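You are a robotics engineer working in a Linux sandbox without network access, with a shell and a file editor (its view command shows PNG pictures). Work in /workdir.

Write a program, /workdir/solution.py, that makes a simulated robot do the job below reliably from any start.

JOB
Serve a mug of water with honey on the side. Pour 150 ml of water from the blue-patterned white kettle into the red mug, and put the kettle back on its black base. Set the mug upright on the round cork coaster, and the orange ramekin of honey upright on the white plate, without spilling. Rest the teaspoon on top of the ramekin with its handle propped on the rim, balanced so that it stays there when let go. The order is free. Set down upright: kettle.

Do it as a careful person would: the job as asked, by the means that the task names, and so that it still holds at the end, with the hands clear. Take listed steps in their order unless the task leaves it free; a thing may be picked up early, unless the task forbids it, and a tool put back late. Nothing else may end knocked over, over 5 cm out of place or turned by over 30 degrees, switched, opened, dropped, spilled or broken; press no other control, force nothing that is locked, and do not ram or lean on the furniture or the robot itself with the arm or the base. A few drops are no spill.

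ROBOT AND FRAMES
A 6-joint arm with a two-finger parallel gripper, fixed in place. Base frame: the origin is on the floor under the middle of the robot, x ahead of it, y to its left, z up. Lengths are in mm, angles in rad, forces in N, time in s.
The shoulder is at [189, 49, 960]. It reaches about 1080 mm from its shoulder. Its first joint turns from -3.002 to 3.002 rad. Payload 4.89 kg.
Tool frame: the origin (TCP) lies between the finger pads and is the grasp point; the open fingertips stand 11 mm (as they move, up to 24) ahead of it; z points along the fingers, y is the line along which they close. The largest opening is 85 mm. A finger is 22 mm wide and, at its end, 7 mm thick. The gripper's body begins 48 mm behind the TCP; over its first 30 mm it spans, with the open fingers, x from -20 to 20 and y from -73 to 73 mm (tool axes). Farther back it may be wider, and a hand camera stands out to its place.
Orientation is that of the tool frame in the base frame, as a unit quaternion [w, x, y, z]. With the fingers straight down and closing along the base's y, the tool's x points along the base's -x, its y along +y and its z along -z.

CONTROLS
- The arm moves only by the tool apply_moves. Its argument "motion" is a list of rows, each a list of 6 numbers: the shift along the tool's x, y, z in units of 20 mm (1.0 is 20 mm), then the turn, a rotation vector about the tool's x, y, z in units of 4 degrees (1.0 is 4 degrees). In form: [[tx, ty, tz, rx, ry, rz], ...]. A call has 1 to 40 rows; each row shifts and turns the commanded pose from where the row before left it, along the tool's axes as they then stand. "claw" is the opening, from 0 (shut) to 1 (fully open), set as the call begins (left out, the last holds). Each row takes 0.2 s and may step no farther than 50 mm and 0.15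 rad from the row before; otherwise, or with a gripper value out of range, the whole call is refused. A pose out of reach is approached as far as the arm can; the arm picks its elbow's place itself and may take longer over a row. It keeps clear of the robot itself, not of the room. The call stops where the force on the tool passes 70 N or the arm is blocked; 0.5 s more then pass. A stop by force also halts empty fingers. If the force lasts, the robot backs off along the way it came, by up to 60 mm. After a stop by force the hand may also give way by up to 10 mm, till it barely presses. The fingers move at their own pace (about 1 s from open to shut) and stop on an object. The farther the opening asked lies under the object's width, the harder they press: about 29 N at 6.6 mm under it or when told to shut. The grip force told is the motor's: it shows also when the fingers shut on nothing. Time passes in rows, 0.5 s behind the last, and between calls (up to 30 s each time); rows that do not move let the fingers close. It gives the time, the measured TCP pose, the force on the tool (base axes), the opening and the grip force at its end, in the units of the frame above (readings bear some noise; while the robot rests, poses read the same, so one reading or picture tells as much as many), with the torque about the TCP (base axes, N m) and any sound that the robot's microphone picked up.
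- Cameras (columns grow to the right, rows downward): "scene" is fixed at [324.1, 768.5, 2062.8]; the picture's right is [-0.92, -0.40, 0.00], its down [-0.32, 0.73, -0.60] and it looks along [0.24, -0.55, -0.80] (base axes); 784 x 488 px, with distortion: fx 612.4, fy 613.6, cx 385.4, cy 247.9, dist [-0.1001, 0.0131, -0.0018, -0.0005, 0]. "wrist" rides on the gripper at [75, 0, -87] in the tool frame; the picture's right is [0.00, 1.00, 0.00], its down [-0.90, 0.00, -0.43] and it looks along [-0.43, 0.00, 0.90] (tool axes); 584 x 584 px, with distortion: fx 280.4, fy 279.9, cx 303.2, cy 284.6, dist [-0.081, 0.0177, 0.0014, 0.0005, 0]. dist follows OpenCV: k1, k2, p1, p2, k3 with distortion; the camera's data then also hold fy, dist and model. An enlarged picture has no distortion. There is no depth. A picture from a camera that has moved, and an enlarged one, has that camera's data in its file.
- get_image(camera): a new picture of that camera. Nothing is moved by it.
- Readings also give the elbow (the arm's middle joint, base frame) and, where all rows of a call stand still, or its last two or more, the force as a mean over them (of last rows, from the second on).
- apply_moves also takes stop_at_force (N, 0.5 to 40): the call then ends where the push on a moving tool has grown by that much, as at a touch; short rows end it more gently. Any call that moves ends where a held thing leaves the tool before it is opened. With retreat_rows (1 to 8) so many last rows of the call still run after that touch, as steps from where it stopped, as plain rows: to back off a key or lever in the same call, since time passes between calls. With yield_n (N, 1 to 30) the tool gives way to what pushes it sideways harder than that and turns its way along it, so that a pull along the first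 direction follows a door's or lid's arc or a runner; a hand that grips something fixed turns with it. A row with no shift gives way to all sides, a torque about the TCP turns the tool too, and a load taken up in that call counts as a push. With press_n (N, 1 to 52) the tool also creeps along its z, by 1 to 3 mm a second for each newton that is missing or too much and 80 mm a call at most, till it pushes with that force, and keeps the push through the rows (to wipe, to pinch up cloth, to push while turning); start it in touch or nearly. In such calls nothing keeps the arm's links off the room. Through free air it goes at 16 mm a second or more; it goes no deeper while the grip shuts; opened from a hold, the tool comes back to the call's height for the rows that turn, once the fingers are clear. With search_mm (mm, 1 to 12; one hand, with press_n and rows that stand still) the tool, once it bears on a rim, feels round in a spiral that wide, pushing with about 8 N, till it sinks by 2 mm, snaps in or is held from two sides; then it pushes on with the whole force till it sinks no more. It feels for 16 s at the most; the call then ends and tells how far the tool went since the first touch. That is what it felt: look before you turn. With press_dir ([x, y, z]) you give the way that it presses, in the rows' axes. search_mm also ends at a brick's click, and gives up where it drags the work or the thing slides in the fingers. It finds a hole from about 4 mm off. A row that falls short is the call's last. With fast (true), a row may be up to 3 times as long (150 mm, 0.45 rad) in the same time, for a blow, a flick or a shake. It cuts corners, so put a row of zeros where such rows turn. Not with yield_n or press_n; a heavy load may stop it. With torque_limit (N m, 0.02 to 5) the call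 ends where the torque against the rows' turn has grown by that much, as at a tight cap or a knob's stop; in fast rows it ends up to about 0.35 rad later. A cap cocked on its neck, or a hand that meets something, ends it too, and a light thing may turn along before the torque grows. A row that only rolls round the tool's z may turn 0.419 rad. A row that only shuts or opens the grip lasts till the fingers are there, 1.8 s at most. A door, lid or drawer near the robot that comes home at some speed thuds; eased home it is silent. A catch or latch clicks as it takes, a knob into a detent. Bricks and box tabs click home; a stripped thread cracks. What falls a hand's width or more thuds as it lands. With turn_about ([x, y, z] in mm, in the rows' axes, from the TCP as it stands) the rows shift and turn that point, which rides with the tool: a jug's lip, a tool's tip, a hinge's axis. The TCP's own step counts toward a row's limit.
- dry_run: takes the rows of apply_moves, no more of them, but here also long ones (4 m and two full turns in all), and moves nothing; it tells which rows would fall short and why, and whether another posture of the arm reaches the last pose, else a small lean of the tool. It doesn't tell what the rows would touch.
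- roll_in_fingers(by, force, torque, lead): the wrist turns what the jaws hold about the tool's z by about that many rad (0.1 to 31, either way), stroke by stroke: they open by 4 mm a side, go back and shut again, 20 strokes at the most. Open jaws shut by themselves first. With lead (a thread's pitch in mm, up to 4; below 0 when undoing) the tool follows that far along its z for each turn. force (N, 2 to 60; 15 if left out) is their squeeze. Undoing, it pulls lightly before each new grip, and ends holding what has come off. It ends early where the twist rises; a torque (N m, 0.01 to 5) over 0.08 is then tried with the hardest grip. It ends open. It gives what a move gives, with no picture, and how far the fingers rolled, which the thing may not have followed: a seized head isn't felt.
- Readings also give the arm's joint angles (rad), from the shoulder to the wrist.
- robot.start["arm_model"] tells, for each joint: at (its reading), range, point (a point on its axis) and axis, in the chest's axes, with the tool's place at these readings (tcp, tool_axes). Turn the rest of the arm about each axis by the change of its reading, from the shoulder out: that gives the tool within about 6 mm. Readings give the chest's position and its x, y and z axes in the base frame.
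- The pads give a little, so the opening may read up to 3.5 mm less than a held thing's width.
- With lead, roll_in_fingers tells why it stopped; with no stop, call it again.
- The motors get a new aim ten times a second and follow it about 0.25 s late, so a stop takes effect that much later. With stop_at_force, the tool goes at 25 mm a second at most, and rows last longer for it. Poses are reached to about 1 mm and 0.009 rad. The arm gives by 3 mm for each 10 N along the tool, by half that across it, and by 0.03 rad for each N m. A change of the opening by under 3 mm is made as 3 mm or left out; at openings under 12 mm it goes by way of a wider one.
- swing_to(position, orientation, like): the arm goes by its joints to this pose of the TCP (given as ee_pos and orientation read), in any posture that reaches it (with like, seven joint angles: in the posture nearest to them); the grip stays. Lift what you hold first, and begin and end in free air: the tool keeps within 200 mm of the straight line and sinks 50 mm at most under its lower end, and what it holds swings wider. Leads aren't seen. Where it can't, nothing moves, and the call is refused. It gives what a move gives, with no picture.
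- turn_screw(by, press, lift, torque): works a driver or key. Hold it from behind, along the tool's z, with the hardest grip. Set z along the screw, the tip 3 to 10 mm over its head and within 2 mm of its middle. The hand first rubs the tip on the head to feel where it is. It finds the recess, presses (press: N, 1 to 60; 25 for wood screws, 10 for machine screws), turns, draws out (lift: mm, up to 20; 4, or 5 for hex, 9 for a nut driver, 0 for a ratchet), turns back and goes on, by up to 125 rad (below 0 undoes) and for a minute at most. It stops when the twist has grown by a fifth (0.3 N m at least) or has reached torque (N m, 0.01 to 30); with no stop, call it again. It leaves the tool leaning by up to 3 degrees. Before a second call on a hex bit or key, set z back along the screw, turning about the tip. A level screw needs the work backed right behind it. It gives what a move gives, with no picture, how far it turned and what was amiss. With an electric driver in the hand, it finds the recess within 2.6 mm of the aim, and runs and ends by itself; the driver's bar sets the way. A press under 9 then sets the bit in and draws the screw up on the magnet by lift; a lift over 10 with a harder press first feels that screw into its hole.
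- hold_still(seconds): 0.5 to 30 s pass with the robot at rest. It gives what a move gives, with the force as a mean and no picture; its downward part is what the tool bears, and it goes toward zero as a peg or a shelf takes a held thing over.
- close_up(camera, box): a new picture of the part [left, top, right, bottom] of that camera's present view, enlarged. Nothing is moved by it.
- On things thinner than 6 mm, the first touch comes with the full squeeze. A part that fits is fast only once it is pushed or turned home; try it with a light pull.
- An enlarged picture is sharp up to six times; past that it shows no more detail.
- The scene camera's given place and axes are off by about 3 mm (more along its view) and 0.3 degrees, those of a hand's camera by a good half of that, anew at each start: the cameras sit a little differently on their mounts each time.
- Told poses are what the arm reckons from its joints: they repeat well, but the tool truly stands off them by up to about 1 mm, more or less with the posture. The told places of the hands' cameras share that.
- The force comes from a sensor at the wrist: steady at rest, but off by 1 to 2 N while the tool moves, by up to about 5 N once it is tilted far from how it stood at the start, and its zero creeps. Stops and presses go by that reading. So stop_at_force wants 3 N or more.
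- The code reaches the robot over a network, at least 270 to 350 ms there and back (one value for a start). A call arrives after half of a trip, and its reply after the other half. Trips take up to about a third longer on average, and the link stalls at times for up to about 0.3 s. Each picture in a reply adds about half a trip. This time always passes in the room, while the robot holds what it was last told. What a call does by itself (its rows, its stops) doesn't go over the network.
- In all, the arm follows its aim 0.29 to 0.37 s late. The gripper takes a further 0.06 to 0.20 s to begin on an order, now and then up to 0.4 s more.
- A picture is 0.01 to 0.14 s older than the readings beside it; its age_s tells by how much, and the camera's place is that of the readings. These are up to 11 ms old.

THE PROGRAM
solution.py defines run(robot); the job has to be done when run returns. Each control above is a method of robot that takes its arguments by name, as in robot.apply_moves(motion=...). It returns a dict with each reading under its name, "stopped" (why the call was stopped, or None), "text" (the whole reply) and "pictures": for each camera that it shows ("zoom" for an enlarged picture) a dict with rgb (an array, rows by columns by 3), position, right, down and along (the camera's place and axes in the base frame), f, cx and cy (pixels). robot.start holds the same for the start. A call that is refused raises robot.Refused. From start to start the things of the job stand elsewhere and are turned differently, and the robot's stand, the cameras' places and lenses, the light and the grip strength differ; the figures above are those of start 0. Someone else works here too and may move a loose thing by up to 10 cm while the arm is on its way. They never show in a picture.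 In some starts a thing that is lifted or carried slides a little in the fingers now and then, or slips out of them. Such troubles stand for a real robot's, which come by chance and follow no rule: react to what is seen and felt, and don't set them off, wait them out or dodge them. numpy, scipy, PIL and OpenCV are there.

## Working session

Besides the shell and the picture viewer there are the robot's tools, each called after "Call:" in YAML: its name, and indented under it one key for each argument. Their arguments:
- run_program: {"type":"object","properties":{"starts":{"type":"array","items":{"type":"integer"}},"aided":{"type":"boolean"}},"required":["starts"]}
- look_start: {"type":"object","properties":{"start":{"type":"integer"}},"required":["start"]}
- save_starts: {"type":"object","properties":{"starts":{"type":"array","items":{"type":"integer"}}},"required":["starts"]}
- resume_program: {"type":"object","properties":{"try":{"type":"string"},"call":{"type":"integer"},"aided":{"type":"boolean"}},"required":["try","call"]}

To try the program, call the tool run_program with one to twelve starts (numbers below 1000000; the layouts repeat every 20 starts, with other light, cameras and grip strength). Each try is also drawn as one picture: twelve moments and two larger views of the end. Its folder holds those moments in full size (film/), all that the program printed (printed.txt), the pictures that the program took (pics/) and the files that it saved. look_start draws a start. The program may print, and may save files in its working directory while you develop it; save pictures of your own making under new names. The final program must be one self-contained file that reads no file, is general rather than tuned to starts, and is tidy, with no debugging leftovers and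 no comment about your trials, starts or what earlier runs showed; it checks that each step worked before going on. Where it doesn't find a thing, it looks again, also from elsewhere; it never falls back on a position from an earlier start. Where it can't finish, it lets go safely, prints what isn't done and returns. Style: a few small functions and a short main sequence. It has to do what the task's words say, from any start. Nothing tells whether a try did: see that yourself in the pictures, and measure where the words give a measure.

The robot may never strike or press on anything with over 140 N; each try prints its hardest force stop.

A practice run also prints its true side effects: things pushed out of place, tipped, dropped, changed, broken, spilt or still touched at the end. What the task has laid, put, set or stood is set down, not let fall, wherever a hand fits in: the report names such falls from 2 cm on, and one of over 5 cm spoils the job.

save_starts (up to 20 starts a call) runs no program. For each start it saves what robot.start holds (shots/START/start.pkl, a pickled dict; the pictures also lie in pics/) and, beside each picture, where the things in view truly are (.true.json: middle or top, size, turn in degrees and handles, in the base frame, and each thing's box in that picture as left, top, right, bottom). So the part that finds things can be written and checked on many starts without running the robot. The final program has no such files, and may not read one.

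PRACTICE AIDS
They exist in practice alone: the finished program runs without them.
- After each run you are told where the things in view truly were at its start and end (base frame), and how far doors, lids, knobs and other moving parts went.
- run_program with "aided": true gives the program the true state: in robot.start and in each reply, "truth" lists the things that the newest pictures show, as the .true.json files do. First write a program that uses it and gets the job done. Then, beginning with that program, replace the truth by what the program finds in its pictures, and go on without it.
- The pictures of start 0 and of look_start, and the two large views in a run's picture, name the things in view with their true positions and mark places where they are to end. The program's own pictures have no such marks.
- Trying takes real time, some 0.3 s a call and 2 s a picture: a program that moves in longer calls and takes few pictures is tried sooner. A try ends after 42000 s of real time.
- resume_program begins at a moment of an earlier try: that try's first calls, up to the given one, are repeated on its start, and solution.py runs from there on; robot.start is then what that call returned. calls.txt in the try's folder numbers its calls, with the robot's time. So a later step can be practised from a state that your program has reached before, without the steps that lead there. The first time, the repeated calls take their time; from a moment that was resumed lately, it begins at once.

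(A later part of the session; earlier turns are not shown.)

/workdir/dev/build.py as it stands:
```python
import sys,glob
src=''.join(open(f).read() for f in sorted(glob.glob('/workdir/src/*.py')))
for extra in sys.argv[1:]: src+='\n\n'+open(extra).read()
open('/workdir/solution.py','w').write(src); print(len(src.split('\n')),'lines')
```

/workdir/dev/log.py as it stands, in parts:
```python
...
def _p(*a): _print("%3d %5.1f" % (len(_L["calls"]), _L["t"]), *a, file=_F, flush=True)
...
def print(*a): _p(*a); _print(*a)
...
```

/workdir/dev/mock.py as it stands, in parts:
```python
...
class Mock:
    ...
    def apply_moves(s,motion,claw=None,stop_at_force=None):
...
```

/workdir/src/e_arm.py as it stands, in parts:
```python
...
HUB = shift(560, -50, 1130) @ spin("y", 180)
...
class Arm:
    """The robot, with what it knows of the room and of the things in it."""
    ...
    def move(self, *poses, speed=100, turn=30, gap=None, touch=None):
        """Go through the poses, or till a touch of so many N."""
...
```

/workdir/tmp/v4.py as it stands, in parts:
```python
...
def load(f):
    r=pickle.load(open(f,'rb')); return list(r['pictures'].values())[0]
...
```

```bash
cd /workdir && python3 - <<'E'
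import pickle,numpy as np
def tr(r):
    t=r.get('truth'); t=t['things'] if isinstance(t,dict) else t or []
    return {x['name']:x for x in t}
L=pickle.load(open('/workdir/runs/017_start19/log.pkl','rb'))
for i in range(8,23):
    n,kw,r=L['calls'][i]; T=tr(r)
    print(i+1,n,len(kw.get('motion',[])),r.get('ee_pos'),r.get('finger_gap'),r.get('force'),[(k[:6],x['centre'],x['yaw'],x['tilt'],x['foot_top_z'][0]) for k,x in T.items() if k in('side plate','ramekin') and n=='get_image'])
for run,name,a,b in(('017_start16','mug',24,36),('015_start14','mug',33,45),('015_start4','mug',88,98)):
    L=pickle.load(open(f'/workdir/runs/{run}/log.pkl','rb'))
    print(run,[(i+1,tr(L['calls'][i][2]).get(name,{}).get('centre'),tr(L['calls'][i][2]).get(name,{}).get('yaw')) for i in range(a,b) if L['calls'][i][0]=='get_image'])
E
ls runs/017_start19/pics | grep png | head -14 | tr '\n' ' '; ls runs/017_start19/film
```

```text
9 get_image 0 None None None [('rameki', [847.0, 132.0, 936.0], -160.0, 0, 915.0), ('side p', [706.0, -58.0, 927.0], -105.0, 0, 915.0)]
10 apply_moves 5 [837.8, 175.4, 1019.5] 30.4 [0.6, -0.3, -0.6] []
11 get_image 0 None None None [('rameki', [847.0, 132.0, 936.0], -160.0, 0, 915.0), ('side p', [706.0, -58.0, 927.0], -105.0, 0, 915.0)]
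12 apply_moves 1 [835.8, 176.5, 1001.1] 30.4 [0.8, -0.5, -0.5] []
13 apply_moves 2 [836.1, 176.3, 965.7] 30.4 [1.0, -0.3, -0.8] []
14 apply_moves 4 [836.4, 176.0, 967.1] 5.6 [2.1, -1.2, 2.3] []
15 apply_moves 5 [836.3, 176.2, 997.9] 5.6 [1.0, -0.5, -2.6] []
16 apply_moves 11 [762.2, -73.0, 999.9] 4.4 [1.8, 0.2, -1.6] []
17 get_image 0 None None None [('rameki', [762.0, -116.0, 959.0], 178.0, 7, 932.0), ('side p', [667.0, -75.0, 927.0], -137.0, 0, 915.0)]
18 apply_moves 3 [754.4, -66.9, 1068.9] 4.4 [1.1, 0.0, -2.3] []
19 get_image 0 None None None [('rameki', [754.0, -110.0, 1028.0], 178.0, 8, 1000.0), ('side p', [667.0, -75.0, 927.0], -137.0, 0, 915.0)]
20 apply_moves 4 [723.1, -89.1, 1000.3] 4.0 [1.3, 1.4, 0.7] []
21 get_image 0 None None None [('rameki', [721.0, -133.0, 961.0], 176.0, 7, 935.0), ('side p', [667.0, -75.0, 927.0], -138.0, 0, 915.0)]
22 apply_moves 4 [669.1, -34.2, 998.1] 4.0 [1.3, 0.6, -2.3] []
23 apply_moves 16 [669.7, -34.2, 981.7] 4.0 [1.2, 0.0, -1.9] []
017_start16 [(25, [867.0, 172.0, 962.0], 90.0), (27, [867.0, 172.0, 962.0], 90.0), (29, [867.0, 172.0, 962.0], 90.0), (31, [929.0, 154.0, 962.0], 95.0), (33, [929.0, 154.0, 962.0], 95.0), (35, [929.0, 154.0, 962.0], 95.0)]
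015_start14 [(34, [944.0, 334.0, 962.0], -175.0), (36, [944.0, 334.0, 962.0], -175.0), (38, [1009.0, 331.0, 962.0], 179.0), (40, [1009.0, 331.0, 962.0], 179.0), (42, [1009.0, 331.0, 962.0], 179.0), (44, [1009.0, 331.0, 962.0], 179.0)]
015_start4 [(89, [776.0, 312.0, 962.0], 86.0), (91, [776.0, 312.0, 962.0], 86.0), (93, [806.0, 255.0, 962.0], 86.0), (95, [806.0, 255.0, 962.0], 86.0), (97, [806.0, 255.0, 962.0], 86.0)]
000_scene.png 000_wrist.png 002_wrist.png 003_zoom.png 006_wrist.png 008_wrist.png 011_wrist.png 013_wrist.png 021_wrist.png 024_wrist.png 026_wrist.png 034_wrist.png 036_wrist.png 039_wrist.png 00_0s.png
01_31s.png
02_64s.png
03_89s.png
04_115s.png
05_145s.png
06_192s.png
07_241s.png
08_303s.png
09_375s.png
10_487s.png
11_588s.png
```

```bash
cd /workdir && cat > tmp/u1.py <<'E'
import pickle,numpy as np,glob,sys
def tr(r):
    t=r.get('truth'); t=t['things'] if isinstance(t,dict) else t or []
    return {x['name']:x for x in t}
N={'mug':'mug','ramekin':'ramekin','spoon':'teaspoon'}
for run in sorted(sum((glob.glob('/workdir/runs/%s*'%a) for a in sys.argv[1:]),[])):
    L=pickle.load(open(run+'/log.pkl','rb')); out=[]; last=None
    for i,(n,kw,r) in enumerate(L['calls']):
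        st=L['states'].get(i)
        if not st or st['held'] not in N: continue
        h=st['held']
        if kw.get('claw')==0: out.append('\n     %s F%.0f gap %.1f z%.1f:'%(h,r['finger_force'],r['finger_gap'],r['ee_pos'][2])); grip=1; continue
        if n=='apply_moves' and 'claw' not in kw and 'stop_at_force' not in kw and st['gripping']: out.append('%.1f'%r['finger_gap']+('(LEFT row %s/%d)'%(r['stopped'].split()[3],len(kw['motion'])) if r['stopped'] else ''))
        if n=='get_image' and N[h] in tr(r) and st['gripping']:
            x=tr(r)[N[h]]; out.append('[tilt %d sag %.0f]'%(x['tilt'],(st['pose']@st['in_hand'])[2,3]-x['foot_top_z'][0]))
    print(run[14:],' '.join(out).replace('\n     ',' | '))
E
python3 tmp/u1.py 015 017 | cut -c1-420
```

```text
015_start1  | ramekin F31 gap 4.1 z966.2: 4.1 4.1 [tilt 0 sag 0] 4.1  | mug F35 gap 6.5 z1004.3: 6.5 6.5  | mug F35 gap 6.5 z1004.8: 6.5 6.5 [tilt 1 sag 2] 6.5  | spoon F34 gap 6.5 z941.0: 6.5 6.5 [tilt 0 sag -0] 6.5
015_start10  | ramekin F30 gap 6.3 z966.0: 6.3 6.3 [tilt 1 sag 5] 6.3  | mug F30 gap 6.3 z1004.7: 6.3 6.3  | mug F30 gap 6.3 z1004.3: 6.3 6.3 [tilt 1 sag 2] 6.3  | spoon F29 gap 6.3 z941.0: 6.3 6.3 [tilt 0 sag -0] 6.3
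015_start14  | ramekin F24 gap 4.1 z967.1: 4.1 3.6 [tilt 0 sag 1] 3.6  | spoon F28 gap 6.5 z941.5: 6.5 6.5 [tilt 0 sag -0] 6.5
015_start2  | ramekin F24 gap 6.0 z966.8: 6.0 6.0 [tilt 0 sag 0] 6.0  | mug F24 gap 5.3 z1004.5: 5.3 5.3 [tilt 2 sag 12] 5.3  | spoon F24 gap 6.5 z941.4: 6.5 6.5 [tilt 0 sag 0] 6.5
015_start3  | ramekin F21 gap 7.2 z966.6: 7.2 7.2 [tilt 2 sag 2] 7.2  | mug F21 gap 6.0 z1004.6: 6.0 6.0  | mug F20 gap 6.0 z1003.9: 6.0 6.0 [tilt 1 sag 2] 6.0  | spoon F20 gap 6.4 z940.9: 6.4 6.4 [tilt 0 sag 1] 6.4
015_start4  | ramekin F27 gap 7.2 z967.3: 7.2 7.2 [tilt 0 sag 0] 7.2  | mug F26 gap 6.1 z1004.0: 6.1 6.1  | mug F27 gap 6.4 z1004.4: 6.4 6.4 [tilt 1 sag 2] 6.4  | spoon F26 gap 6.4 z941.1: 6.4 6.4 [tilt 1 sag 1] 6.4
015_start5  | ramekin F29 gap 5.6 z967.2: 5.6 5.6 [tilt 0 sag 1] 5.6  | mug F31 gap 6.4 z1003.6: 6.4 6.4  | mug F31 gap 6.4 z1004.2: 6.4 6.4 [tilt 1 sag 2] 6.4
015_start7  | ramekin F21 gap 7.6 z966.6: 7.3 7.3 [tilt 0 sag 0] 7.3  | mug F21 gap 6.3 z1004.6: 6.3 6.3  | mug F20 gap 6.3 z1005.1: 6.3 6.3 [tilt 2 sag 2] 6.3  | spoon F21 gap 6.3 z941.6: 6.3 6.3 [tilt 0 sag 0] 6.3
017_start0  | ramekin F29 gap 7.0 z966.9: 7.0 7.0 [tilt 1 sag 0] 7.0  | mug F28 gap 5.5 z1004.1: 5.5 5.5  | mug F28 gap 5.2 z1004.6: 5.2 5.2 [tilt 1 sag 2] 5.2  | spoon F23 gap 0.0 z944.9:  | spoon F28 gap 6.3 z941.2: 6.3 6.3 [tilt 0 sag 1] 6.3
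017_start12  | ramekin F22 gap 6.4 z967.1: 6.4 0.0(LEFT row 9:/18)  | ramekin F18 gap 3.8 z966.3: 3.8 3.8 [tilt 1 sag 1] 3.8  | mug F22 gap 7.7 z1005.9: 7.7 7.7  | mug F22 gap 9.6 z1006.0: 9.6  | mug F21 gap 8.3 z1006.1: 8.3  | mug F22 gap 8.3 z1006.8: 8.3 7.7 [tilt 3 sag 4] 7.7  | spoon F16 gap 0.0 z940.9:  | spoon F21 gap 6.4 z941.2: 6.4 6.4 [tilt 0 sag 0] 6.4
017_start14  | ramekin F25 gap 4.1 z966.4: 4.1 4.1 [tilt 1 sag 0] 4.1  | mug F27 gap 8.9 z1007.0: 8.9 8.9  | mug F28 gap 6.5 z1004.2: 6.5 6.5 [tilt 1 sag 2] 6.5  | spoon F28 gap 6.5 z941.7: 6.5 6.5 [tilt 1 sag 1] 6.5
017_start16  | ramekin F26 gap 5.9 z966.8: 6.5 6.5 [tilt 1 sag 1] 6.5  | mug F26 gap 7.3 z1005.6: 7.3 7.3  | mug F26 gap 6.5 z1004.9: 6.5 6.5 [tilt 2 sag 2] 6.5  | spoon F25 gap 6.5 z941.7: 6.5 6.5 [tilt 0 sag 1] 6.5
017_start18  | ramekin F38 gap 7.3 z966.9: 6.8 6.8 [tilt 1 sag 1] 6.8  | mug F38 gap 7.3 z1005.8: 7.3 7.3  | mug F37 gap 5.7 z1003.8: 5.7 5.2 [tilt 2 sag 10] 5.2  | spoon F37 gap 6.5 z941.4: 0.0(LEFT row 9:/9)  | spoon F37 gap 6.5 z941.4: 6.5 6.5 [tilt 4 sag 8] 6.5
017_start19  | ramekin F43 gap 5.6 z967.1: 5.6 4.4 [tilt 7 sag 16] 4.4 [tilt 8 sag 17] 4.0 [tilt 7 sag 13] 4.0  | mug F44 gap 7.2 z1005.9: 7.2 7.2  | mug F44 gap 6.4 z1004.8: 6.4 6.0 [tilt 2 sag 7] 6.0
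017_start2  | ramekin F25 gap 6.5 z966.1: 6.5 6.5 [tilt 0 sag 1] 6.5  | mug F24 gap 5.6 z1004.0: 5.6 5.6 [tilt 1 sag 1] 5.6  | spoon F24 gap 6.5 z941.2: 6.5 6.5 [tilt 0 sag -0] 6.5
017_start3  | ramekin F20 gap 7.5 z968.5: 7.5 7.5 [tilt 0 sag -1] 7.5  | mug F21 gap 6.0 z1004.1: 6.0 6.0  | mug F21 gap 6.0 z1004.0: 6.0 6.0 [tilt 2 sag 3] 6.0  | spoon F17 gap 0.0 z941.1:  | spoon F20 gap 6.4 z941.2: 6.4 6.4 [tilt 0 sag 1] 6.4
017_start5  | ramekin F30 gap 5.6 z966.8: 5.6 5.6 [tilt 1 sag 1] 5.6  | mug F32 gap 6.4 z1004.8: 6.4 6.4  | mug F31 gap 6.4 z1004.3: 6.4 6.4 [tilt 1 sag 2] 6.4  | spoon F30 gap 6.4 z940.9: 6.4 6.4 [tilt 0 sag -0] 6.4
017_start7  | ramekin F21 gap 7.6 z967.6: 7.3 7.3 [tilt 1 sag 3] 7.3  | mug F21 gap 6.3 z1003.7: 6.3 6.3  | mug F21 gap 6.3 z1004.8: 6.3 6.3 [tilt 1 sag 4] 6.3
```

```bash
cd /workdir && cat > tmp/w1.py <<'E'
import pickle,numpy as np,glob,sys,re
from scipy.spatial.transform import Rotation
def series(run):
    """per pour: events (t_end_of_call, kind, roll, load, rows), tracked (t, pitch, phi), level before/after"""
    L=pickle.load(open(run+'/log.pkl','rb')); txt=open(run+'/log.txt').read().split('\n')
    pours=[];cur=None;level=0
    for l in txt:
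        w=l.split()
        if len(w)<3 or not w[0].isdigit(): continue
        n=int(w[0])
        if w[2]=='WATER':
            level=float(w[3])
            if pours and 'after' not in pours[-1]: pours[-1]['after']=level
        if w[2:4]==['==','pour']: cur={'a':n,'before':level,'track':[],'weight':float(w[-1].strip(']'))}; pours.append(cur)
        if cur is not None:
            m=re.search(r'pitch (\S+) .* phi (\S+) psi (\S+) lean (\S+) gap (\S+)',l)
            if m and float(m[1])>56: cur['track'].append((n,*[float(x) for x in m.groups()]))
            if w[2:4]==['==','return_kettle']: cur['b']=n; cur=None
    for p in pours:
        ev=[];t=0
        for i,(name,kw,r) in enumerate(L['calls']):
            if name=='apply_moves' and p['a']<=i<=p['b']:
                w,x,y,z=r['orientation']; R=Rotation.from_quat([x,y,z,w]).as_matrix(); M=np.array(kw['motion'])
                mv=int((np.abs(M).max(axis=1)>.02).sum())
                ev.append(dict(n=i+1,t=r['time'],dt=r['time']-t,roll=np.degrees(np.arctan2(R[2,0],-R[2,1])),load=-102*r['mean force'][2] if 'mean force' in r else None,rows=len(M),moving=mv,gap=r['finger_gap'],torque=r['ft_torque']))
            t=r.get('time',t)
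        p['ev']=ev
    return pours
if __name__=='__main__':
  for run in sorted(glob.glob('/workdir/runs/%s*'%sys.argv[1])):
    for p in series(run):
        T={x[0]-1:x for x in p['track']}; n0=min(x[0] for x in p['track'] if x[1]>62)-1
        print(run[23:],'W',p['weight'],'level',p['before'],p.get('after')); o=''
        for e in p['ev']:
            if e['n']<n0: continue
            if e['moving'] or e['n'] in T: o+='\n   t%.1f roll %.1f'%(e['t'],e['roll'])+(' p %.1f phi %.1f'%T[e['n']][1:3] if e['n'] in T else '')+' gap %.1f:'%e['gap']; l0=e['load']; o+=' %s'%(l0 and round(l0))
            else: o+=' %.0f'%(e['load']-l0)
        print(o[1:])
E
python3 tmp/w1.py 017
```

```text
0 W 1509.6 level 0.0 154.4
   t170.2 roll 145.5 p 63.3 phi 82.2 gap 19.6: None
   t172.9 roll 151.8 p 68.1 phi 83.8 gap 19.2: None
   t176.3 roll 154.5 p 70.5 phi 84.0 gap 19.2: 1559 -22 -27
   t183.7 roll 156.6 p 72.8 phi 83.9 gap 19.2: 1549 -12 -11
   t191.1 roll 159.2 p 75.2 phi 84.0 gap 18.9: 1502 -29 -34
   t198.5 roll 160.4 p 76.3 phi 84.1 gap 18.9: 1487 -7
   t203.7 roll 161.3 p 77.5 phi 83.9 gap 18.9: 1465 -3
   t209.1 roll 162.4 p 78.1 phi 84.3 gap 19.2: 1440 -14
   t214.7 roll 137.8 gap 19.2: None
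12 W 1454.5 level 0.0 125.4
   t194.1 roll 133.9 p 62.3 phi 72.0 gap 15.7: None
   t197.2 roll 142.7 p 70.7 phi 72.1 gap 15.4: None
   t200.8 roll 145.7 p 73.2 phi 72.8 gap 15.4: 1336 -37 -42 -51 -55
   t212.0 roll 147.9 p 76.6 phi 71.5 gap 15.4: 1356 -17 -29 -36 -38
   t223.2 roll 148.9 p 77.5 phi 71.6 gap 15.4: 1334 -17
   t228.7 roll 124.8 gap 15.7: None
14 W 1566.7 level 0.0 149.2
   t172.9 roll 137.5 p 64.3 phi 73.4 gap 20.9: None
   t176.3 roll 140.3 p 65.3 phi 75.2 gap 20.4: 1650 -6
   t181.6 roll 143.0 p 65.0 phi 78.2 gap 19.7: 1656 1
   t187.4 roll 145.7 p 66.4 phi 79.5 gap 19.2: 1673 -7
   t192.8 roll 148.3 p 66.9 phi 81.6 gap 18.7: 1664 3
   t198.4 roll 151.2 p 69.6 phi 81.8 gap 18.7: 1654 -31 -41 -46
   t207.9 roll 153.0 p 71.3 phi 81.8 gap 18.7: 1574 -18 -21
   t215.3 roll 154.1 p 71.8 phi 82.5 gap 18.7: 1535 -21
   t221.0 roll 129.6 gap 19.2: None
16 W 1583.0 level 0.0 150.3
   t178.1 roll 134.4 p 62.7 phi 71.9 gap 24.3: None
   t180.5 roll 138.6 p 63.2 phi 75.6 gap 22.7: None
   t183.6 roll 142.7 p 62.1 phi 80.8 gap 21.6: None
   t186.1 roll 147.5 p 62.2 phi 85.7 gap 20.5: None
   t189.3 roll 152.6 p 62.3 phi 90.8 gap 19.2: None
   t191.9 roll 157.0 p 66.2 phi 91.2 gap 19.2: None
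   t195.3 roll 160.0 p 69.3 phi 91.2 gap 19.2: 1404 -15 -20 -23
   t204.6 roll 163.2 p 71.8 phi 91.7 gap 19.2: 1382 -35 -43 -49 -57 -63 -63
   t219.6 roll 164.1 p 72.2 phi 92.3 gap 19.2: 1320 -8 -12
   t226.9 roll 165.6 p 74.1 phi 91.8 gap 19.2: 1290 -4
   t232.2 roll 141.5 gap 19.2: None
18 W 1499.4 level 0.0 162.7
   t170.6 roll 148.7 p 64.7 phi 84.0 gap 19.2: None
   t173.2 roll 153.6 p 70.9 phi 82.8 gap 19.2: None
   t176.7 roll 156.2 p 72.5 phi 83.7 gap 18.7: 1055 -28 -34 -39 -45 -51 -49
   t192.1 roll 158.6 p 75.4 phi 83.2 gap 18.7: 1048 -23 -31 -33
   t201.6 roll 159.9 p 75.6 phi 84.3 gap 18.7: 1013 -16 -15
   t208.9 roll 160.8 p 76.9 phi 83.9 gap 18.7: 991 0
   t214.3 roll 161.6 p 77.5 phi 84.1 gap 18.7: 934 -10
   t220.1 roll 137.6 gap 19.2: None
19 W 1635.1 level 0.0 182.4
   t177.8 roll 139.4 p 62.3 phi 77.3 gap 20.0: None
   t181.3 roll 142.0 p 63.2 phi 79.1 gap 19.6: 1612 -2
   t186.7 roll 145.1 p 64.7 phi 80.6 gap 19.2: 1597 10
   t192.0 roll 147.8 p 66.8 phi 81.2 gap 18.8: 1606 -6
   t197.5 roll 150.5 p 68.8 phi 81.9 gap 18.8: 1584 -32 -43 -47
   t207.1 roll 152.5 p 70.9 phi 81.8 gap 18.8: 1530 1
   t212.5 roll 154.8 p 73.5 phi 81.5 gap 18.8: 1516 -16 -30 -34
   t221.8 roll 156.0 p 74.1 phi 82.1 gap 18.8: 1455 -16
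   t227.4 roll 131.8 gap 18.8: None
2 W 1580.0 level 0.0 144.1
   t144.8 roll 136.3 p 66.6 phi 69.8 gap 16.8: None
   t148.1 roll 139.1 p 68.7 phi 70.4 gap 16.8: 1474 8
   t153.4 roll 141.8 p 71.9 phi 69.9 gap 16.8: 1467 -31 -36 -39
   t162.7 roll 144.5 p 70.1 phi 74.4 gap 16.3: 1437 -15 -18
   t169.9 roll 146.1 p 71.8 phi 74.3 gap 16.3: 1390 -19 -28 -29
   t179.1 roll 147.4 p 73.1 phi 74.3 gap 16.3: 1367 -3
   t184.3 roll 148.1 p 73.8 phi 74.3 gap 16.3: 1339 -22
   t190.0 roll 123.7 gap 16.3: None
3 W 1599.4 level 0.0 157.5
   t179.4 roll 171.3 p 66.6 phi 104.8 gap 15.6: None
   t182.8 roll 174.1 p 69.1 phi 105.1 gap 15.6: 1581 -11 -12
   t190.0 roll 176.9 p 72.0 phi 105.0 gap 15.6: 1575 -3
   t195.3 roll 179.6 p 74.3 phi 105.3 gap 15.6: 1503 -34 -44 -54 -60 -66 -68
   t210.2 roll -179.4 p 75.1 phi 105.6 gap 15.6: 1443 -11 -16 -17
   t219.4 roll -178.3 p 76.5 phi 105.3 gap 15.6: 1385 -13
   t224.9 roll 157.5 gap 15.6: None
5 W 1573.9 level 0.0 151.3
   t158.7 roll 137.2 p 64.2 phi 73.4 gap 20.0: None
   t162.0 roll 140.1 p 64.4 phi 76.1 gap 19.6: 1264 -2
   t167.1 roll 143.1 p 64.1 phi 79.2 gap 19.2: 1275 -5
   t172.3 roll 145.7 p 66.0 phi 80.2 gap 18.8: 1244 0
   t177.5 roll 148.5 p 68.8 phi 80.2 gap 18.4: 1280 -26 -29
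   t184.7 roll 151.5 p 70.6 phi 81.1 gap 18.4: 1234 -16 -27 -30
   t193.8 roll 153.2 p 72.2 phi 81.3 gap 18.4: 1203 -16 -21 -22
   t202.9 roll 154.6 p 73.3 phi 81.5 gap 18.4: 1160 -15
   t208.4 roll 129.8 gap 19.2: None
7 W 1398.4 level 0.0 196.9
   t177.9 roll 160.9 p 66.5 phi 94.9 gap 18.8: None
   t180.8 roll 168.5 p 74.2 phi 94.7 gap 18.8: None
   t184.4 roll 171.6 p 76.4 phi 95.4 gap 18.8: 1681 -49 -58 -65 -67
   t195.9 roll 173.5 p 78.4 phi 95.4 gap 18.8: 1624 -20 -24
   t203.6 roll 174.7 p 79.3 phi 95.6 gap 18.8: 1636 -5
   t210.1 roll 176.1 p 80.3 phi 95.9 gap 18.8: 1564 -5
   t216.3 roll 151.5 gap 18.8: None
```

```bash
cd /workdir && cat > dev/ft.py <<'E'
def _main(robot):
    arm = Arm(robot); arm.move(HUB, speed=200)
    def series(label, row, n, rest=5, count=9):
        v = [-102 * robot.apply_moves(motion=[list(row)] * n + [[0] * 6] * rest)["mean force"][2] for _ in range(count)]
        _p(label, "sd %.1f" % np.sqrt(np.mean(np.diff(v) ** 2) / 2), np.round(v).astype(int))
    series("rest", [0] * 6, 1)
    for i, mm in enumerate((0.02, 0.05, 0.1, 0.2, 0.4, 1, 3)):
        series("shift %.2f mm x5" % mm, [mm / 20 * (-1) ** i, 0, 0, 0, 0, 0], 5)
    for i, d in enumerate((0.02, 0.05, 0.1, 0.2, 0.5)):
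        series("roll %.2f deg x5" % d, [0, 0, 0, 0, 0, d / 4 * (-1) ** i], 5)
    for i, mm in enumerate((0.05, 0.1, 0.2)):
        series("shift %.2f mm x30" % mm, [mm / 20 * (-1) ** i, 0, 0, 0, 0, 0], 30, count=7)
    series("rest", [0] * 6, 1)
E
python3 dev/build.py dev/log.py dev/ft.py
```

```text
1107 lines
```

Call:
run_program:
  starts: [0]
  aided: true

```text
start 0: the program ran to its end; ended at 538 s after 148 calls; force stops 0; side effects: teaspoon lies in ramekin, not on its rim; picture: runs/018_start0/film.png
truly, at the start (base frame, mm): ceramic kettle middle [1028.0, -40.0, 1020.0], turned -143.0 degrees; mug middle [597.0, 351.0, 962.0], turned 81.0 degrees; cork coaster middle [509.0, 55.0, 918.0], turned 27.0 degrees; ramekin middle [555.0, -141.0, 936.0], turned -142.0 degrees; side plate middle [594.0, -349.0, 927.0], turned 59.0 degrees; teaspoon middle [453.0, -101.0, 919.0], turned 147.0 degrees; faucet spout middle [358.0, -722.0, 1248.0], turned to 0.0 degrees (shut -35.0, open 70.0)
truly, at the end (base frame, mm): ceramic kettle middle [1028.0, -40.0, 1020.0], turned -143.0 degrees; mug middle [597.0, 351.0, 962.0], turned 81.0 degrees; cork coaster middle [509.0, 55.0, 918.0], turned 27.0 degrees; ramekin middle [555.0, -141.0, 936.0], turned -142.0 degrees; side plate middle [594.0, -349.0, 927.0], turned 59.0 degrees; teaspoon middle [453.0, -101.0, 919.0], turned 147.0 degrees; cake fork middle [431.0, 177.0, 919.0], turned -45.0 degrees
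truly, parts that move: faucet spout turns from -35 (shut) to 70 (open) degrees: 0 at the start, 0 to 0 on the way, 0 at the end; kettle lid turns from 0 (shut) to 82 (open) degrees: -0 at the start, -0 to -0 on the way, -0 at the end
```

```bash
cd /workdir && cat runs/018*/log.txt | cut -c1-120
```

```text
 10  22.9 rest sd 3.3 [-14 -11  -9  -6 -12 -17 -20 -13 -18]
 19  50.0 shift 0.02 mm x5 sd 2.1 [-16 -18 -19 -17 -12  -8  -9 -13 -12]
 28  77.5 shift 0.05 mm x5 sd 2.4 [-11  -5  -5  -2  -2   0   5   1   0]
 37 104.7 shift 0.10 mm x5 sd 4.6 [  0   0 -17 -15 -14 -15 -10 -11 -11]
 46 131.8 shift 0.20 mm x5 sd 6.2 [-12   2   2  10   7  -5   8   9  11]
 55 159.1 shift 0.40 mm x5 sd 6.7 [ 1 16  4 13 15  1  7  8 11]
 64 186.2 shift 1.00 mm x5 sd 12.4 [  2  -9  -8 -12   9 -14  -3  22  -1]
 73 213.4 shift 3.00 mm x5 sd 10.9 [  8   0 -22  -2  -7  13  16  -5  -3]
 82 240.6 roll 0.02 deg x5 sd 2.9 [-5 -3 -7 -3  0  3 -3  1  6]
 91 267.8 roll 0.05 deg x5 sd 2.4 [10 11 14 17 12 13 11 12  6]
100 294.9 roll 0.10 deg x5 sd 7.3 [14  4 21  5 -4  3  4  9 14]
109 322.2 roll 0.20 deg x5 sd 6.2 [ 5 17 30 27 15 26 31 37 34]
118 349.3 roll 0.50 deg x5 sd 10.7 [38 50 50 36 54 60 29 39 36]
125 405.5 shift 0.05 mm x30 sd 13.1 [39  2  1 14 19 31 50]
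132 461.6 shift 0.10 mm x30 sd 14.7 [29 10 17 -2 36 49 34]
139 517.7 shift 0.20 mm x30 sd 10.3 [29 40 35 23 27 56 46]
148 537.7 rest sd 2.8 [42 42 37 37 35 37 45 43 47]
```

```bash
cd /workdir/tmp && cat > w2.py <<'E'
from w1 import *
from scipy.optimize import least_squares
np.set_printoptions(suppress=True,precision=1,linewidth=200)
def prep(p):
    T={x[0]-1:x for x in p['track']}; n0=min(x[0] for x in p['track'] if x[1]>61)-1
    ev=[e for e in p['ev'] if e['n']>=n0]
    phis=np.array([T[e['n']][2] for e in ev if e['n'] in T and e is not ev[-1]]); ns=[e['n'] for e in ev if e['n'] in T and e is not ev[-1]]
    sm=phis.copy()
    for i in range(len(phis)): sm[i]=np.mean([x for j,x in enumerate(phis) if abs(x-phis[i])<1.45 ])
    P=dict(zip(ns,sm)); knots=[];obs=[];ep=-1;phi=sm[0]
    for e in ev:
        t0=e['t']-.5-.2*e['rows']
        if e['moving'] or e['n'] in T:
            phi=P.get(e['n'],phi); th=e['roll']%360-phi
            if knots: knots.append((t0+.33,knots[-1][1]))
            knots.append((t0+.33+.2*max(e['moving'],1),th)); ep+=1
        if e['load'] is not None: obs.append((e['t']-.8,e['load'],ep))
    knots=np.array(knots); ts=np.arange(knots[0,0],knots[-1,0]+.5,.1)
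    return dict(ts=ts,th=np.interp(ts,*knots.T),obs=np.array(obs),level=p['after']-p['before'],W=p['weight'])
def sim(d,th0,k,tau,pw,dead=0,curve=0):
    V=np.zeros(len(d['ts'])); v=0; x=np.maximum(d['th']-th0,0); eq=k*x*(1-curve*x)
    for i in range(len(V)):
        h=eq[i]-v
        if h>0: v+=min(h,.1*30/tau*(h/30)**pw)
        V[i]=v
    return V
def res(d,V,sig=3.5,off=22):
    o=d['obs']; r=o[:,1]+np.interp(o[:,0],d['ts'],V); same=np.diff(o[:,2])==0
    m=np.array([r[o[:,2]==e].mean() for e in np.unique(o[:,2])])
    return np.r_[np.diff(r)[same]/sig,(m-m.mean())/off]
def load(*pre):
    D={}
    for a in pre:
      for run in sorted(glob.glob('/workdir/runs/%s*'%a)):
        for j,p in enumerate(series(run)):
            if 'after' in p: D[run[14:17]+'/'+run[23:]+'abcd'[j]]=prep(p)
    return D
if __name__=='__main__':
  D=load('017'); names=list(D)
  for pw in (1,1.5,2):
    def f(x,mode):
        return np.concatenate([np.r_[res(d,V:=sim(d,x[2+i],x[0]*(1+x[12+i]),x[1],pw)),(V[-1]-d['level'])/4,x[12+i]/mode] for i,d in enumerate(D.values())])
    for mode in (.001,.3):
        x0=np.r_[20,3,[d['th'].max()-d['level']/20-.7 for d in D.values()],np.zeros(10)]
        s=least_squares(f,x0,args=(mode,),diff_step=None,x_scale=np.r_[1,.3,np.full(10,.3),np.full(10,min(mode,.03))]); x=s.x
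        print(pw,mode,'chi2 %.0f / %d'%(2*s.cost,len(s.fun)-20),'k %.1f tau %.2f'%tuple(x[:2]),'th0',x[2:12],'k',x[0]*(1+x[12:]) if mode>.1 else '')
  print(names,[int(d['W']) for d in D.values()])
E
time python3 w2.py
```

```text
1 0.001 chi2 471 / 162 k 18.6 tau 6.00 th0 [69.1 69.5 63.6 65.3 68.6 64.1 66.  67.6 64.9 69.4] k 
1 0.3 chi2 368 / 162 k 21.0 tau 5.59 th0 [66.8 69.5 64.9 66.5 68.2 64.5 69.1 67.9 64.8 64. ] k [14.1 18.4 22.4 21.8 17.6 19.4 33.  19.3 18.1 12.2]
1.5 0.001 chi2 453 / 162 k 19.2 tau 10.29 th0 [68.7 69.  63.1 64.9 68.2 63.7 65.7 67.2 64.5 69. ] k 
1.5 0.3 chi2 351 / 162 k 22.3 tau 9.31 th0 [66.  68.8 65.7 66.  67.8 63.8 68.9 67.8 64.2 64.4] k [14.2 18.2 27.4 21.8 18.1 19.2 34.5 20.3 18.2 13.3]
2 0.001 chi2 445 / 162 k 19.5 tau 21.40 th0 [68.2 68.5 62.6 64.4 67.6 63.2 65.2 66.7 63.9 68.5] k 
2 0.3 chi2 324 / 162 k 23.9 tau 15.61 th0 [65.5 68.4 65.4 65.6 67.5 63.5 68.8 70.5 63.2 64.7] k [14.3 18.3 27.4 21.7 18.5 19.3 35.  31.6 17.2 14.2]
['017/0a', '017/12a', '017/14a', '017/16a', '017/18a', '017/19a', '017/2a', '017/3a', '017/5a', '017/7a'] [1509, 1454, 1566, 1583, 1499, 1635, 1580, 1599, 1573, 1398]
real	0m5.084s
user	0m5.162s
sys	0m0.064s
```

```bash
cd /workdir; wc -l src/*; cat src/a_geometry.py src/b_vision.py
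```

```text
  100 src/a_geometry.py
  134 src/b_vision.py
   39 src/c_spoon.py
   85 src/d_kettle_vision.py
  167 src/e_arm.py
  103 src/f_find.py
  132 src/g_carry.py
  198 src/h_pour.py
   63 src/z_main.py
 1021 total
"""Serve a mug of water with honey on the side.

Lengths are in mm and angles in degrees. A pose is a 4 x 4 matrix in the robot's base frame.
A thing's own frame has its origin under its middle; x points to the spout, or to the spoon's bowl.
"""
from itertools import product

import cv2
import numpy as np
from numpy.linalg import inv, norm
from scipy.optimize import least_squares
from scipy.spatial.transform import Rotation

COUNTER = 915
FIRST_JOINT = (60, 0)
WANTED_ML = 150

# Radius and height of each thing, and the height at which it bears another.
SIZE = {"mug": (40, 93), "ramekin": (42, 41), "coaster": (48, 6), "plate": (85, 22),
        "spoon": (70, 8), "base": (89, 22)}
SEAT = {"coaster": 6, "plate": 5, "base": 16, "ramekin": 41}


class Trouble(Exception):
    """A step did not work."""


# ---------------------------------------------------------------- geometry

def shift(x, y, z):
    pose = np.eye(4)
    pose[:3, 3] = x, y, z
    return pose


def spin(axis, degrees):
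    pose = np.eye(4)
    pose[:3, :3] = Rotation.from_euler(axis, degrees, degrees=True).as_matrix()
    return pose


def nudged(pose, pivot, by):
    """The pose shifted along its own axes, and turned by a rotation vector about one of its points."""
    nudge = shift(*np.add(pivot, by[:3]))
    nudge[:3, :3] = Rotation.from_rotvec(by[3:], degrees=True).as_matrix()
    return pose @ nudge @ shift(*np.negative(pivot))


def put(pose, points):
    """Points given in the frame of a pose, in the frame outside it."""
    return np.asarray(points, float) @ pose[:3, :3].T + pose[:3, 3]


def bearing(vector):
    return np.degrees(np.arctan2(vector[1], vector[0]))


def raised(pose, height):
    return shift(0, 0, height) @ pose


def apart(one, other):
    """The level distance between two poses."""
    return norm(one[:2, 3] - other[:2, 3])


def outward(pose):
    """The bearing of a pose from the robot's first joint."""
    return bearing(pose[:2, 3] - FIRST_JOINT)


def tilt_of(pose):
    return np.degrees(np.arccos(min(1.0, pose[2, 2])))


def circle(radius, z, count):
    angles = np.arange(count) * 2 * np.pi / count
    return np.c_[radius * np.cos(angles), radius * np.sin(angles), np.full(count, z)]


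def in_steps(poses, length, degrees):
    """The way through the poses, without the first, in steps of at most this length and turn.

    The turn about the vertical is kept apart from the rest, so that what is level at both ends stays level.
    """
    for start, end in zip(poses, poses[1:]):
        way = end[:3, 3] - start[:3, 3]
        _, _, z, w = Rotation.from_matrix((end @ inv(start))[:3, :3]).as_quat(canonical=True)
        yaw = 2 * bearing([w, z])
        rest = Rotation.from_matrix((spin("z", -yaw) @ end @ inv(start))[:3, :3]).as_rotvec(degrees=True)
        count = int(max(norm(way) / length, norm([yaw, *rest]) / degrees)) + 1
        for part in np.arange(1, count + 1) / count:
            turn = spin("z", part * yaw) @ nudged(np.eye(4), (0, 0, 0), (0, 0, 0, *(part * rest)))
            yield shift(*(start[:3, 3] + part * way)) @ turn @ shift(*-start[:3, 3]) @ start


def ramp(value, low, high):
    return np.clip((value - low) / (high - low), 0, 1)


# ---------------------------------------------------------------- pictures

class View:
    """A picture with its camera. Colours are logarithms, relative to the picture's usual grey."""

    def __init__(self, picture, robot=None, grey=None):
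        self.robot = robot
        self.eye = np.array(picture["position"], float)
        self.axes = np.array([picture["right"], picture["down"], picture["along"]], float)
        self.focal = np.array([picture["f"], picture.get("fy", picture["f"])])
        self.middle = np.array([picture["cx"], picture["cy"]])
        self.lens = np.array(picture.get("dist", np.zeros(5)), float)
        rgb = np.log(picture["rgb"].astype(np.float32) + 4)
        colour = np.dstack([rgb[..., 0] - rgb[..., 1], rgb[..., 1] - rgb[..., 2], rgb[..., 1]])
        lit = colour[..., 2] > np.percentile(colour[..., 2], 80) - 0.8
        self.grey = np.median(colour[lit], axis=0) if grey is None else grey
        self.colour = colour - self.grey

    def enlarged(self, point, radius):
        """A new picture of the part around a point, from the hand's camera as it still stands."""
        size = self.colour.shape[1::-1]
        half = min(1.2 * radius * self.focal[0] / norm(point - self.eye), min(size) / 2)
        middle = np.clip(self.pixels(point), half, np.subtract(size, half))
        box = np.r_[middle - half, middle + half].astype(int).tolist()
        return View(self.robot.close_up(camera="wrist", box=box)["pictures"]["zoom"], grey=self.grey)

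    def pixels(self, points):
        x, y, depth = np.moveaxis((points - self.eye) @ self.axes.T, -1, 0)
        x, y = (np.clip(v / np.maximum(depth, 1), -1.6, 1.6) for v in (x, y))
        k1, k2, p1, p2, k3 = self.lens
        r2 = x * x + y * y
        gain = 1 + r2 * (k1 + r2 * (k2 + r2 * k3))
        bent = np.stack([x * gain + 2 * p1 * x * y + p2 * (r2 + 2 * x * x),
                         y * gain + 2 * p2 * x * y + p1 * (r2 + 2 * y * y)], axis=-1)
        return bent * self.focal + self.middle

    def rays(self, pixels):
        if not len(pixels):
            return np.zeros((0, 3))
        flat = ((pixels - self.middle) / self.focal).reshape(-1, 1, 2)
        flat = cv2.undistortPoints(flat, np.eye(3), self.lens).reshape(-1, 2)
        rays = np.c_[flat, np.ones(len(flat))] @ self.axes
        return rays / norm(rays, axis=1, keepdims=True)

    def sample(self, points, grain):
        """Red over green, green over blue and brightness at a grid of points; NaN out of view."""
        distance = norm(points.reshape(-1, 3).mean(axis=0) - self.eye)
        smooth = cv2.GaussianBlur(self.colour, (0, 0), max(0.3, 0.5 * grain * self.focal[0] / distance))
        seen = cv2.remap(smooth, self.pixels(points).astype(np.float32), None, cv2.INTER_LINEAR,
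                         borderValue=(np.nan,) * 3)
        return np.moveaxis(seen, -1, 0)

    def from_above(self, centre, z, cells, grain):
        """The level plane at height z as a map: rows run along y, columns along x."""
        offsets = np.arange(-cells, cells + 1) * grain
        x, y = np.meshgrid(centre[0] + offsets, centre[1] + offsets)
        return self.sample(np.dstack([x, y, np.full_like(x, z)]), grain)


def mug_rim(rg, gb, light, at):
    red = rg - gb
    return ramp(at(red, 38.5) - at(red, 33.5), 0.06, 0.25) * ramp(at(red, 38.5), 0.05, 0.2)


def ramekin_rim(rg, gb, light, at):
    warm = rg + gb
    honey = cv2.dilate(np.nan_to_num(ramp(gb - rg, 0.25, 0.45)), np.ones((9, 9)))
    return ramp(at(rg, 39.5) - at(rg, 34.5), 0.03, 0.2) * ramp(at(warm, 39.5), 0.1, 0.4) * at(honey, 18).max(axis=0)


def coaster_edge(rg, gb, light, at):
    cork = ramp(np.hypot(rg - 0.24, gb - 0.34), 0.2, 0.09)
    return at(cork, 46) * at(cork, 41) * ramp(at(gb, 46) - at(gb, 50), 0.03, 0.25)


def plate_band(rg, gb, light, at):
    line = np.minimum(at(light, 73.5), at(light, 81.5)) - at(light, 77.5)
    return np.maximum(ramp(line, 0.03, 0.25), 0.5 * ramp(at(light, 82) - at(light, 88), 0.1, 0.3)) \
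        * ramp(at(light, 68), -0.1, 0.1) * ramp(at(rg, 68), 0.15, 0.08)


def base_edge(rg, gb, light, at):
    return ramp(at(light, 91) - at(light, 87), 0.1, 0.8) * ramp(at(light, 80), -0.6, -0.9)


OUTLINE = {"mug": mug_rim, "ramekin": ramekin_rim, "coaster": coaster_edge, "plate": plate_band, "base": base_edge}


def best_circle(view, kind, near, reach, grain):
    """The place with the most of the thing's outline around it, and the share of the outline seen."""
    cells, border = int(reach / grain), int(95 / grain)
    width = 2 * cells + 1

    def at(image, radius):
        corners = np.rint(circle(radius / grain, 0, 48)).astype(int) + border
        return np.stack([image[y:y + width, x:x + width] for x, y, _ in corners])

    colours = view.from_above(near, near[2] + SIZE[kind][1], cells + border, grain)
    score = np.nan_to_num(OUTLINE[kind](*colours, at)).mean(axis=0)
    row, column = np.unravel_index(score.argmax(), score.shape)
    rows, columns = np.nonzero(score >= 0.92 * score.max())
    peak = np.hypot(rows - row, columns - column) * grain < 5
    place = near + grain * np.array([columns[peak].mean() - cells, rows[peak].mean() - cells, 0])
    return shift(*place), score.max()


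def mug_turn(view, mug):
    """The bearing of the mug's handle: where there is most red beside the mug; else behind it."""
    turns = bearing(mug[:3, 3] - view.eye) + np.arange(0, 360, 10)
    points = np.array([put(mug @ spin("z", turn), [(52, 0, 80), (62, 0, 78), (70, 0, 70), (76, 0, 58)])
                       for turn in turns])
    rg, gb, _ = view.sample(points, 2)
    ways = np.linspace(points, view.eye, 120) - mug[:3, 3]
    by_body = ((norm(ways[..., :2], axis=-1) < 44) & (ways[..., 2] < 96)).any(axis=0)
    beyond = np.linspace(points, 2 * points - view.eye, 120) - mug[:3, 3]
    by_body |= ((norm(beyond[..., :2], axis=-1) < 44) & (beyond[..., 2] > 0)).any(axis=0)
    red = ((rg - gb > 0.15) & (rg > 0.3) & ~by_body).sum(axis=1)
    red = 2 * red + np.roll(red, 1) + np.roll(red, -1)
    return turns[red.argmax()]


def water_in(view, mug):
    """The water in the mug in ml, from the blue-grey band on its far wall; 0 if none is seen."""
    depths = np.arange(-10, 84, 0.25)
    far = shift(*mug[:3, 3]) @ spin("z", bearing(mug[:3, 3] - view.eye))
    wall = np.stack([put(far @ spin("z", turn), [(36.4, 0, 93 - depth) for depth in depths])
                     for turn in range(-20, 21, 2)], axis=1)
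    rg, gb, _ = np.median(np.nan_to_num(view.sample(wall, 0.5)), axis=2)
    step = np.r_[-np.ones(8), 0, np.ones(8)] / 8
    rim = np.convolve(rg, step, "same")[:80].argmax()
    band = np.convolve(rg + gb, step, "same") * (depths > depths[rim] + 8) * (depths < 81)
    return 4.14 * (89.3 - depths[band.argmax()] + depths[rim]) if band.max() > 0.08 else 0
```

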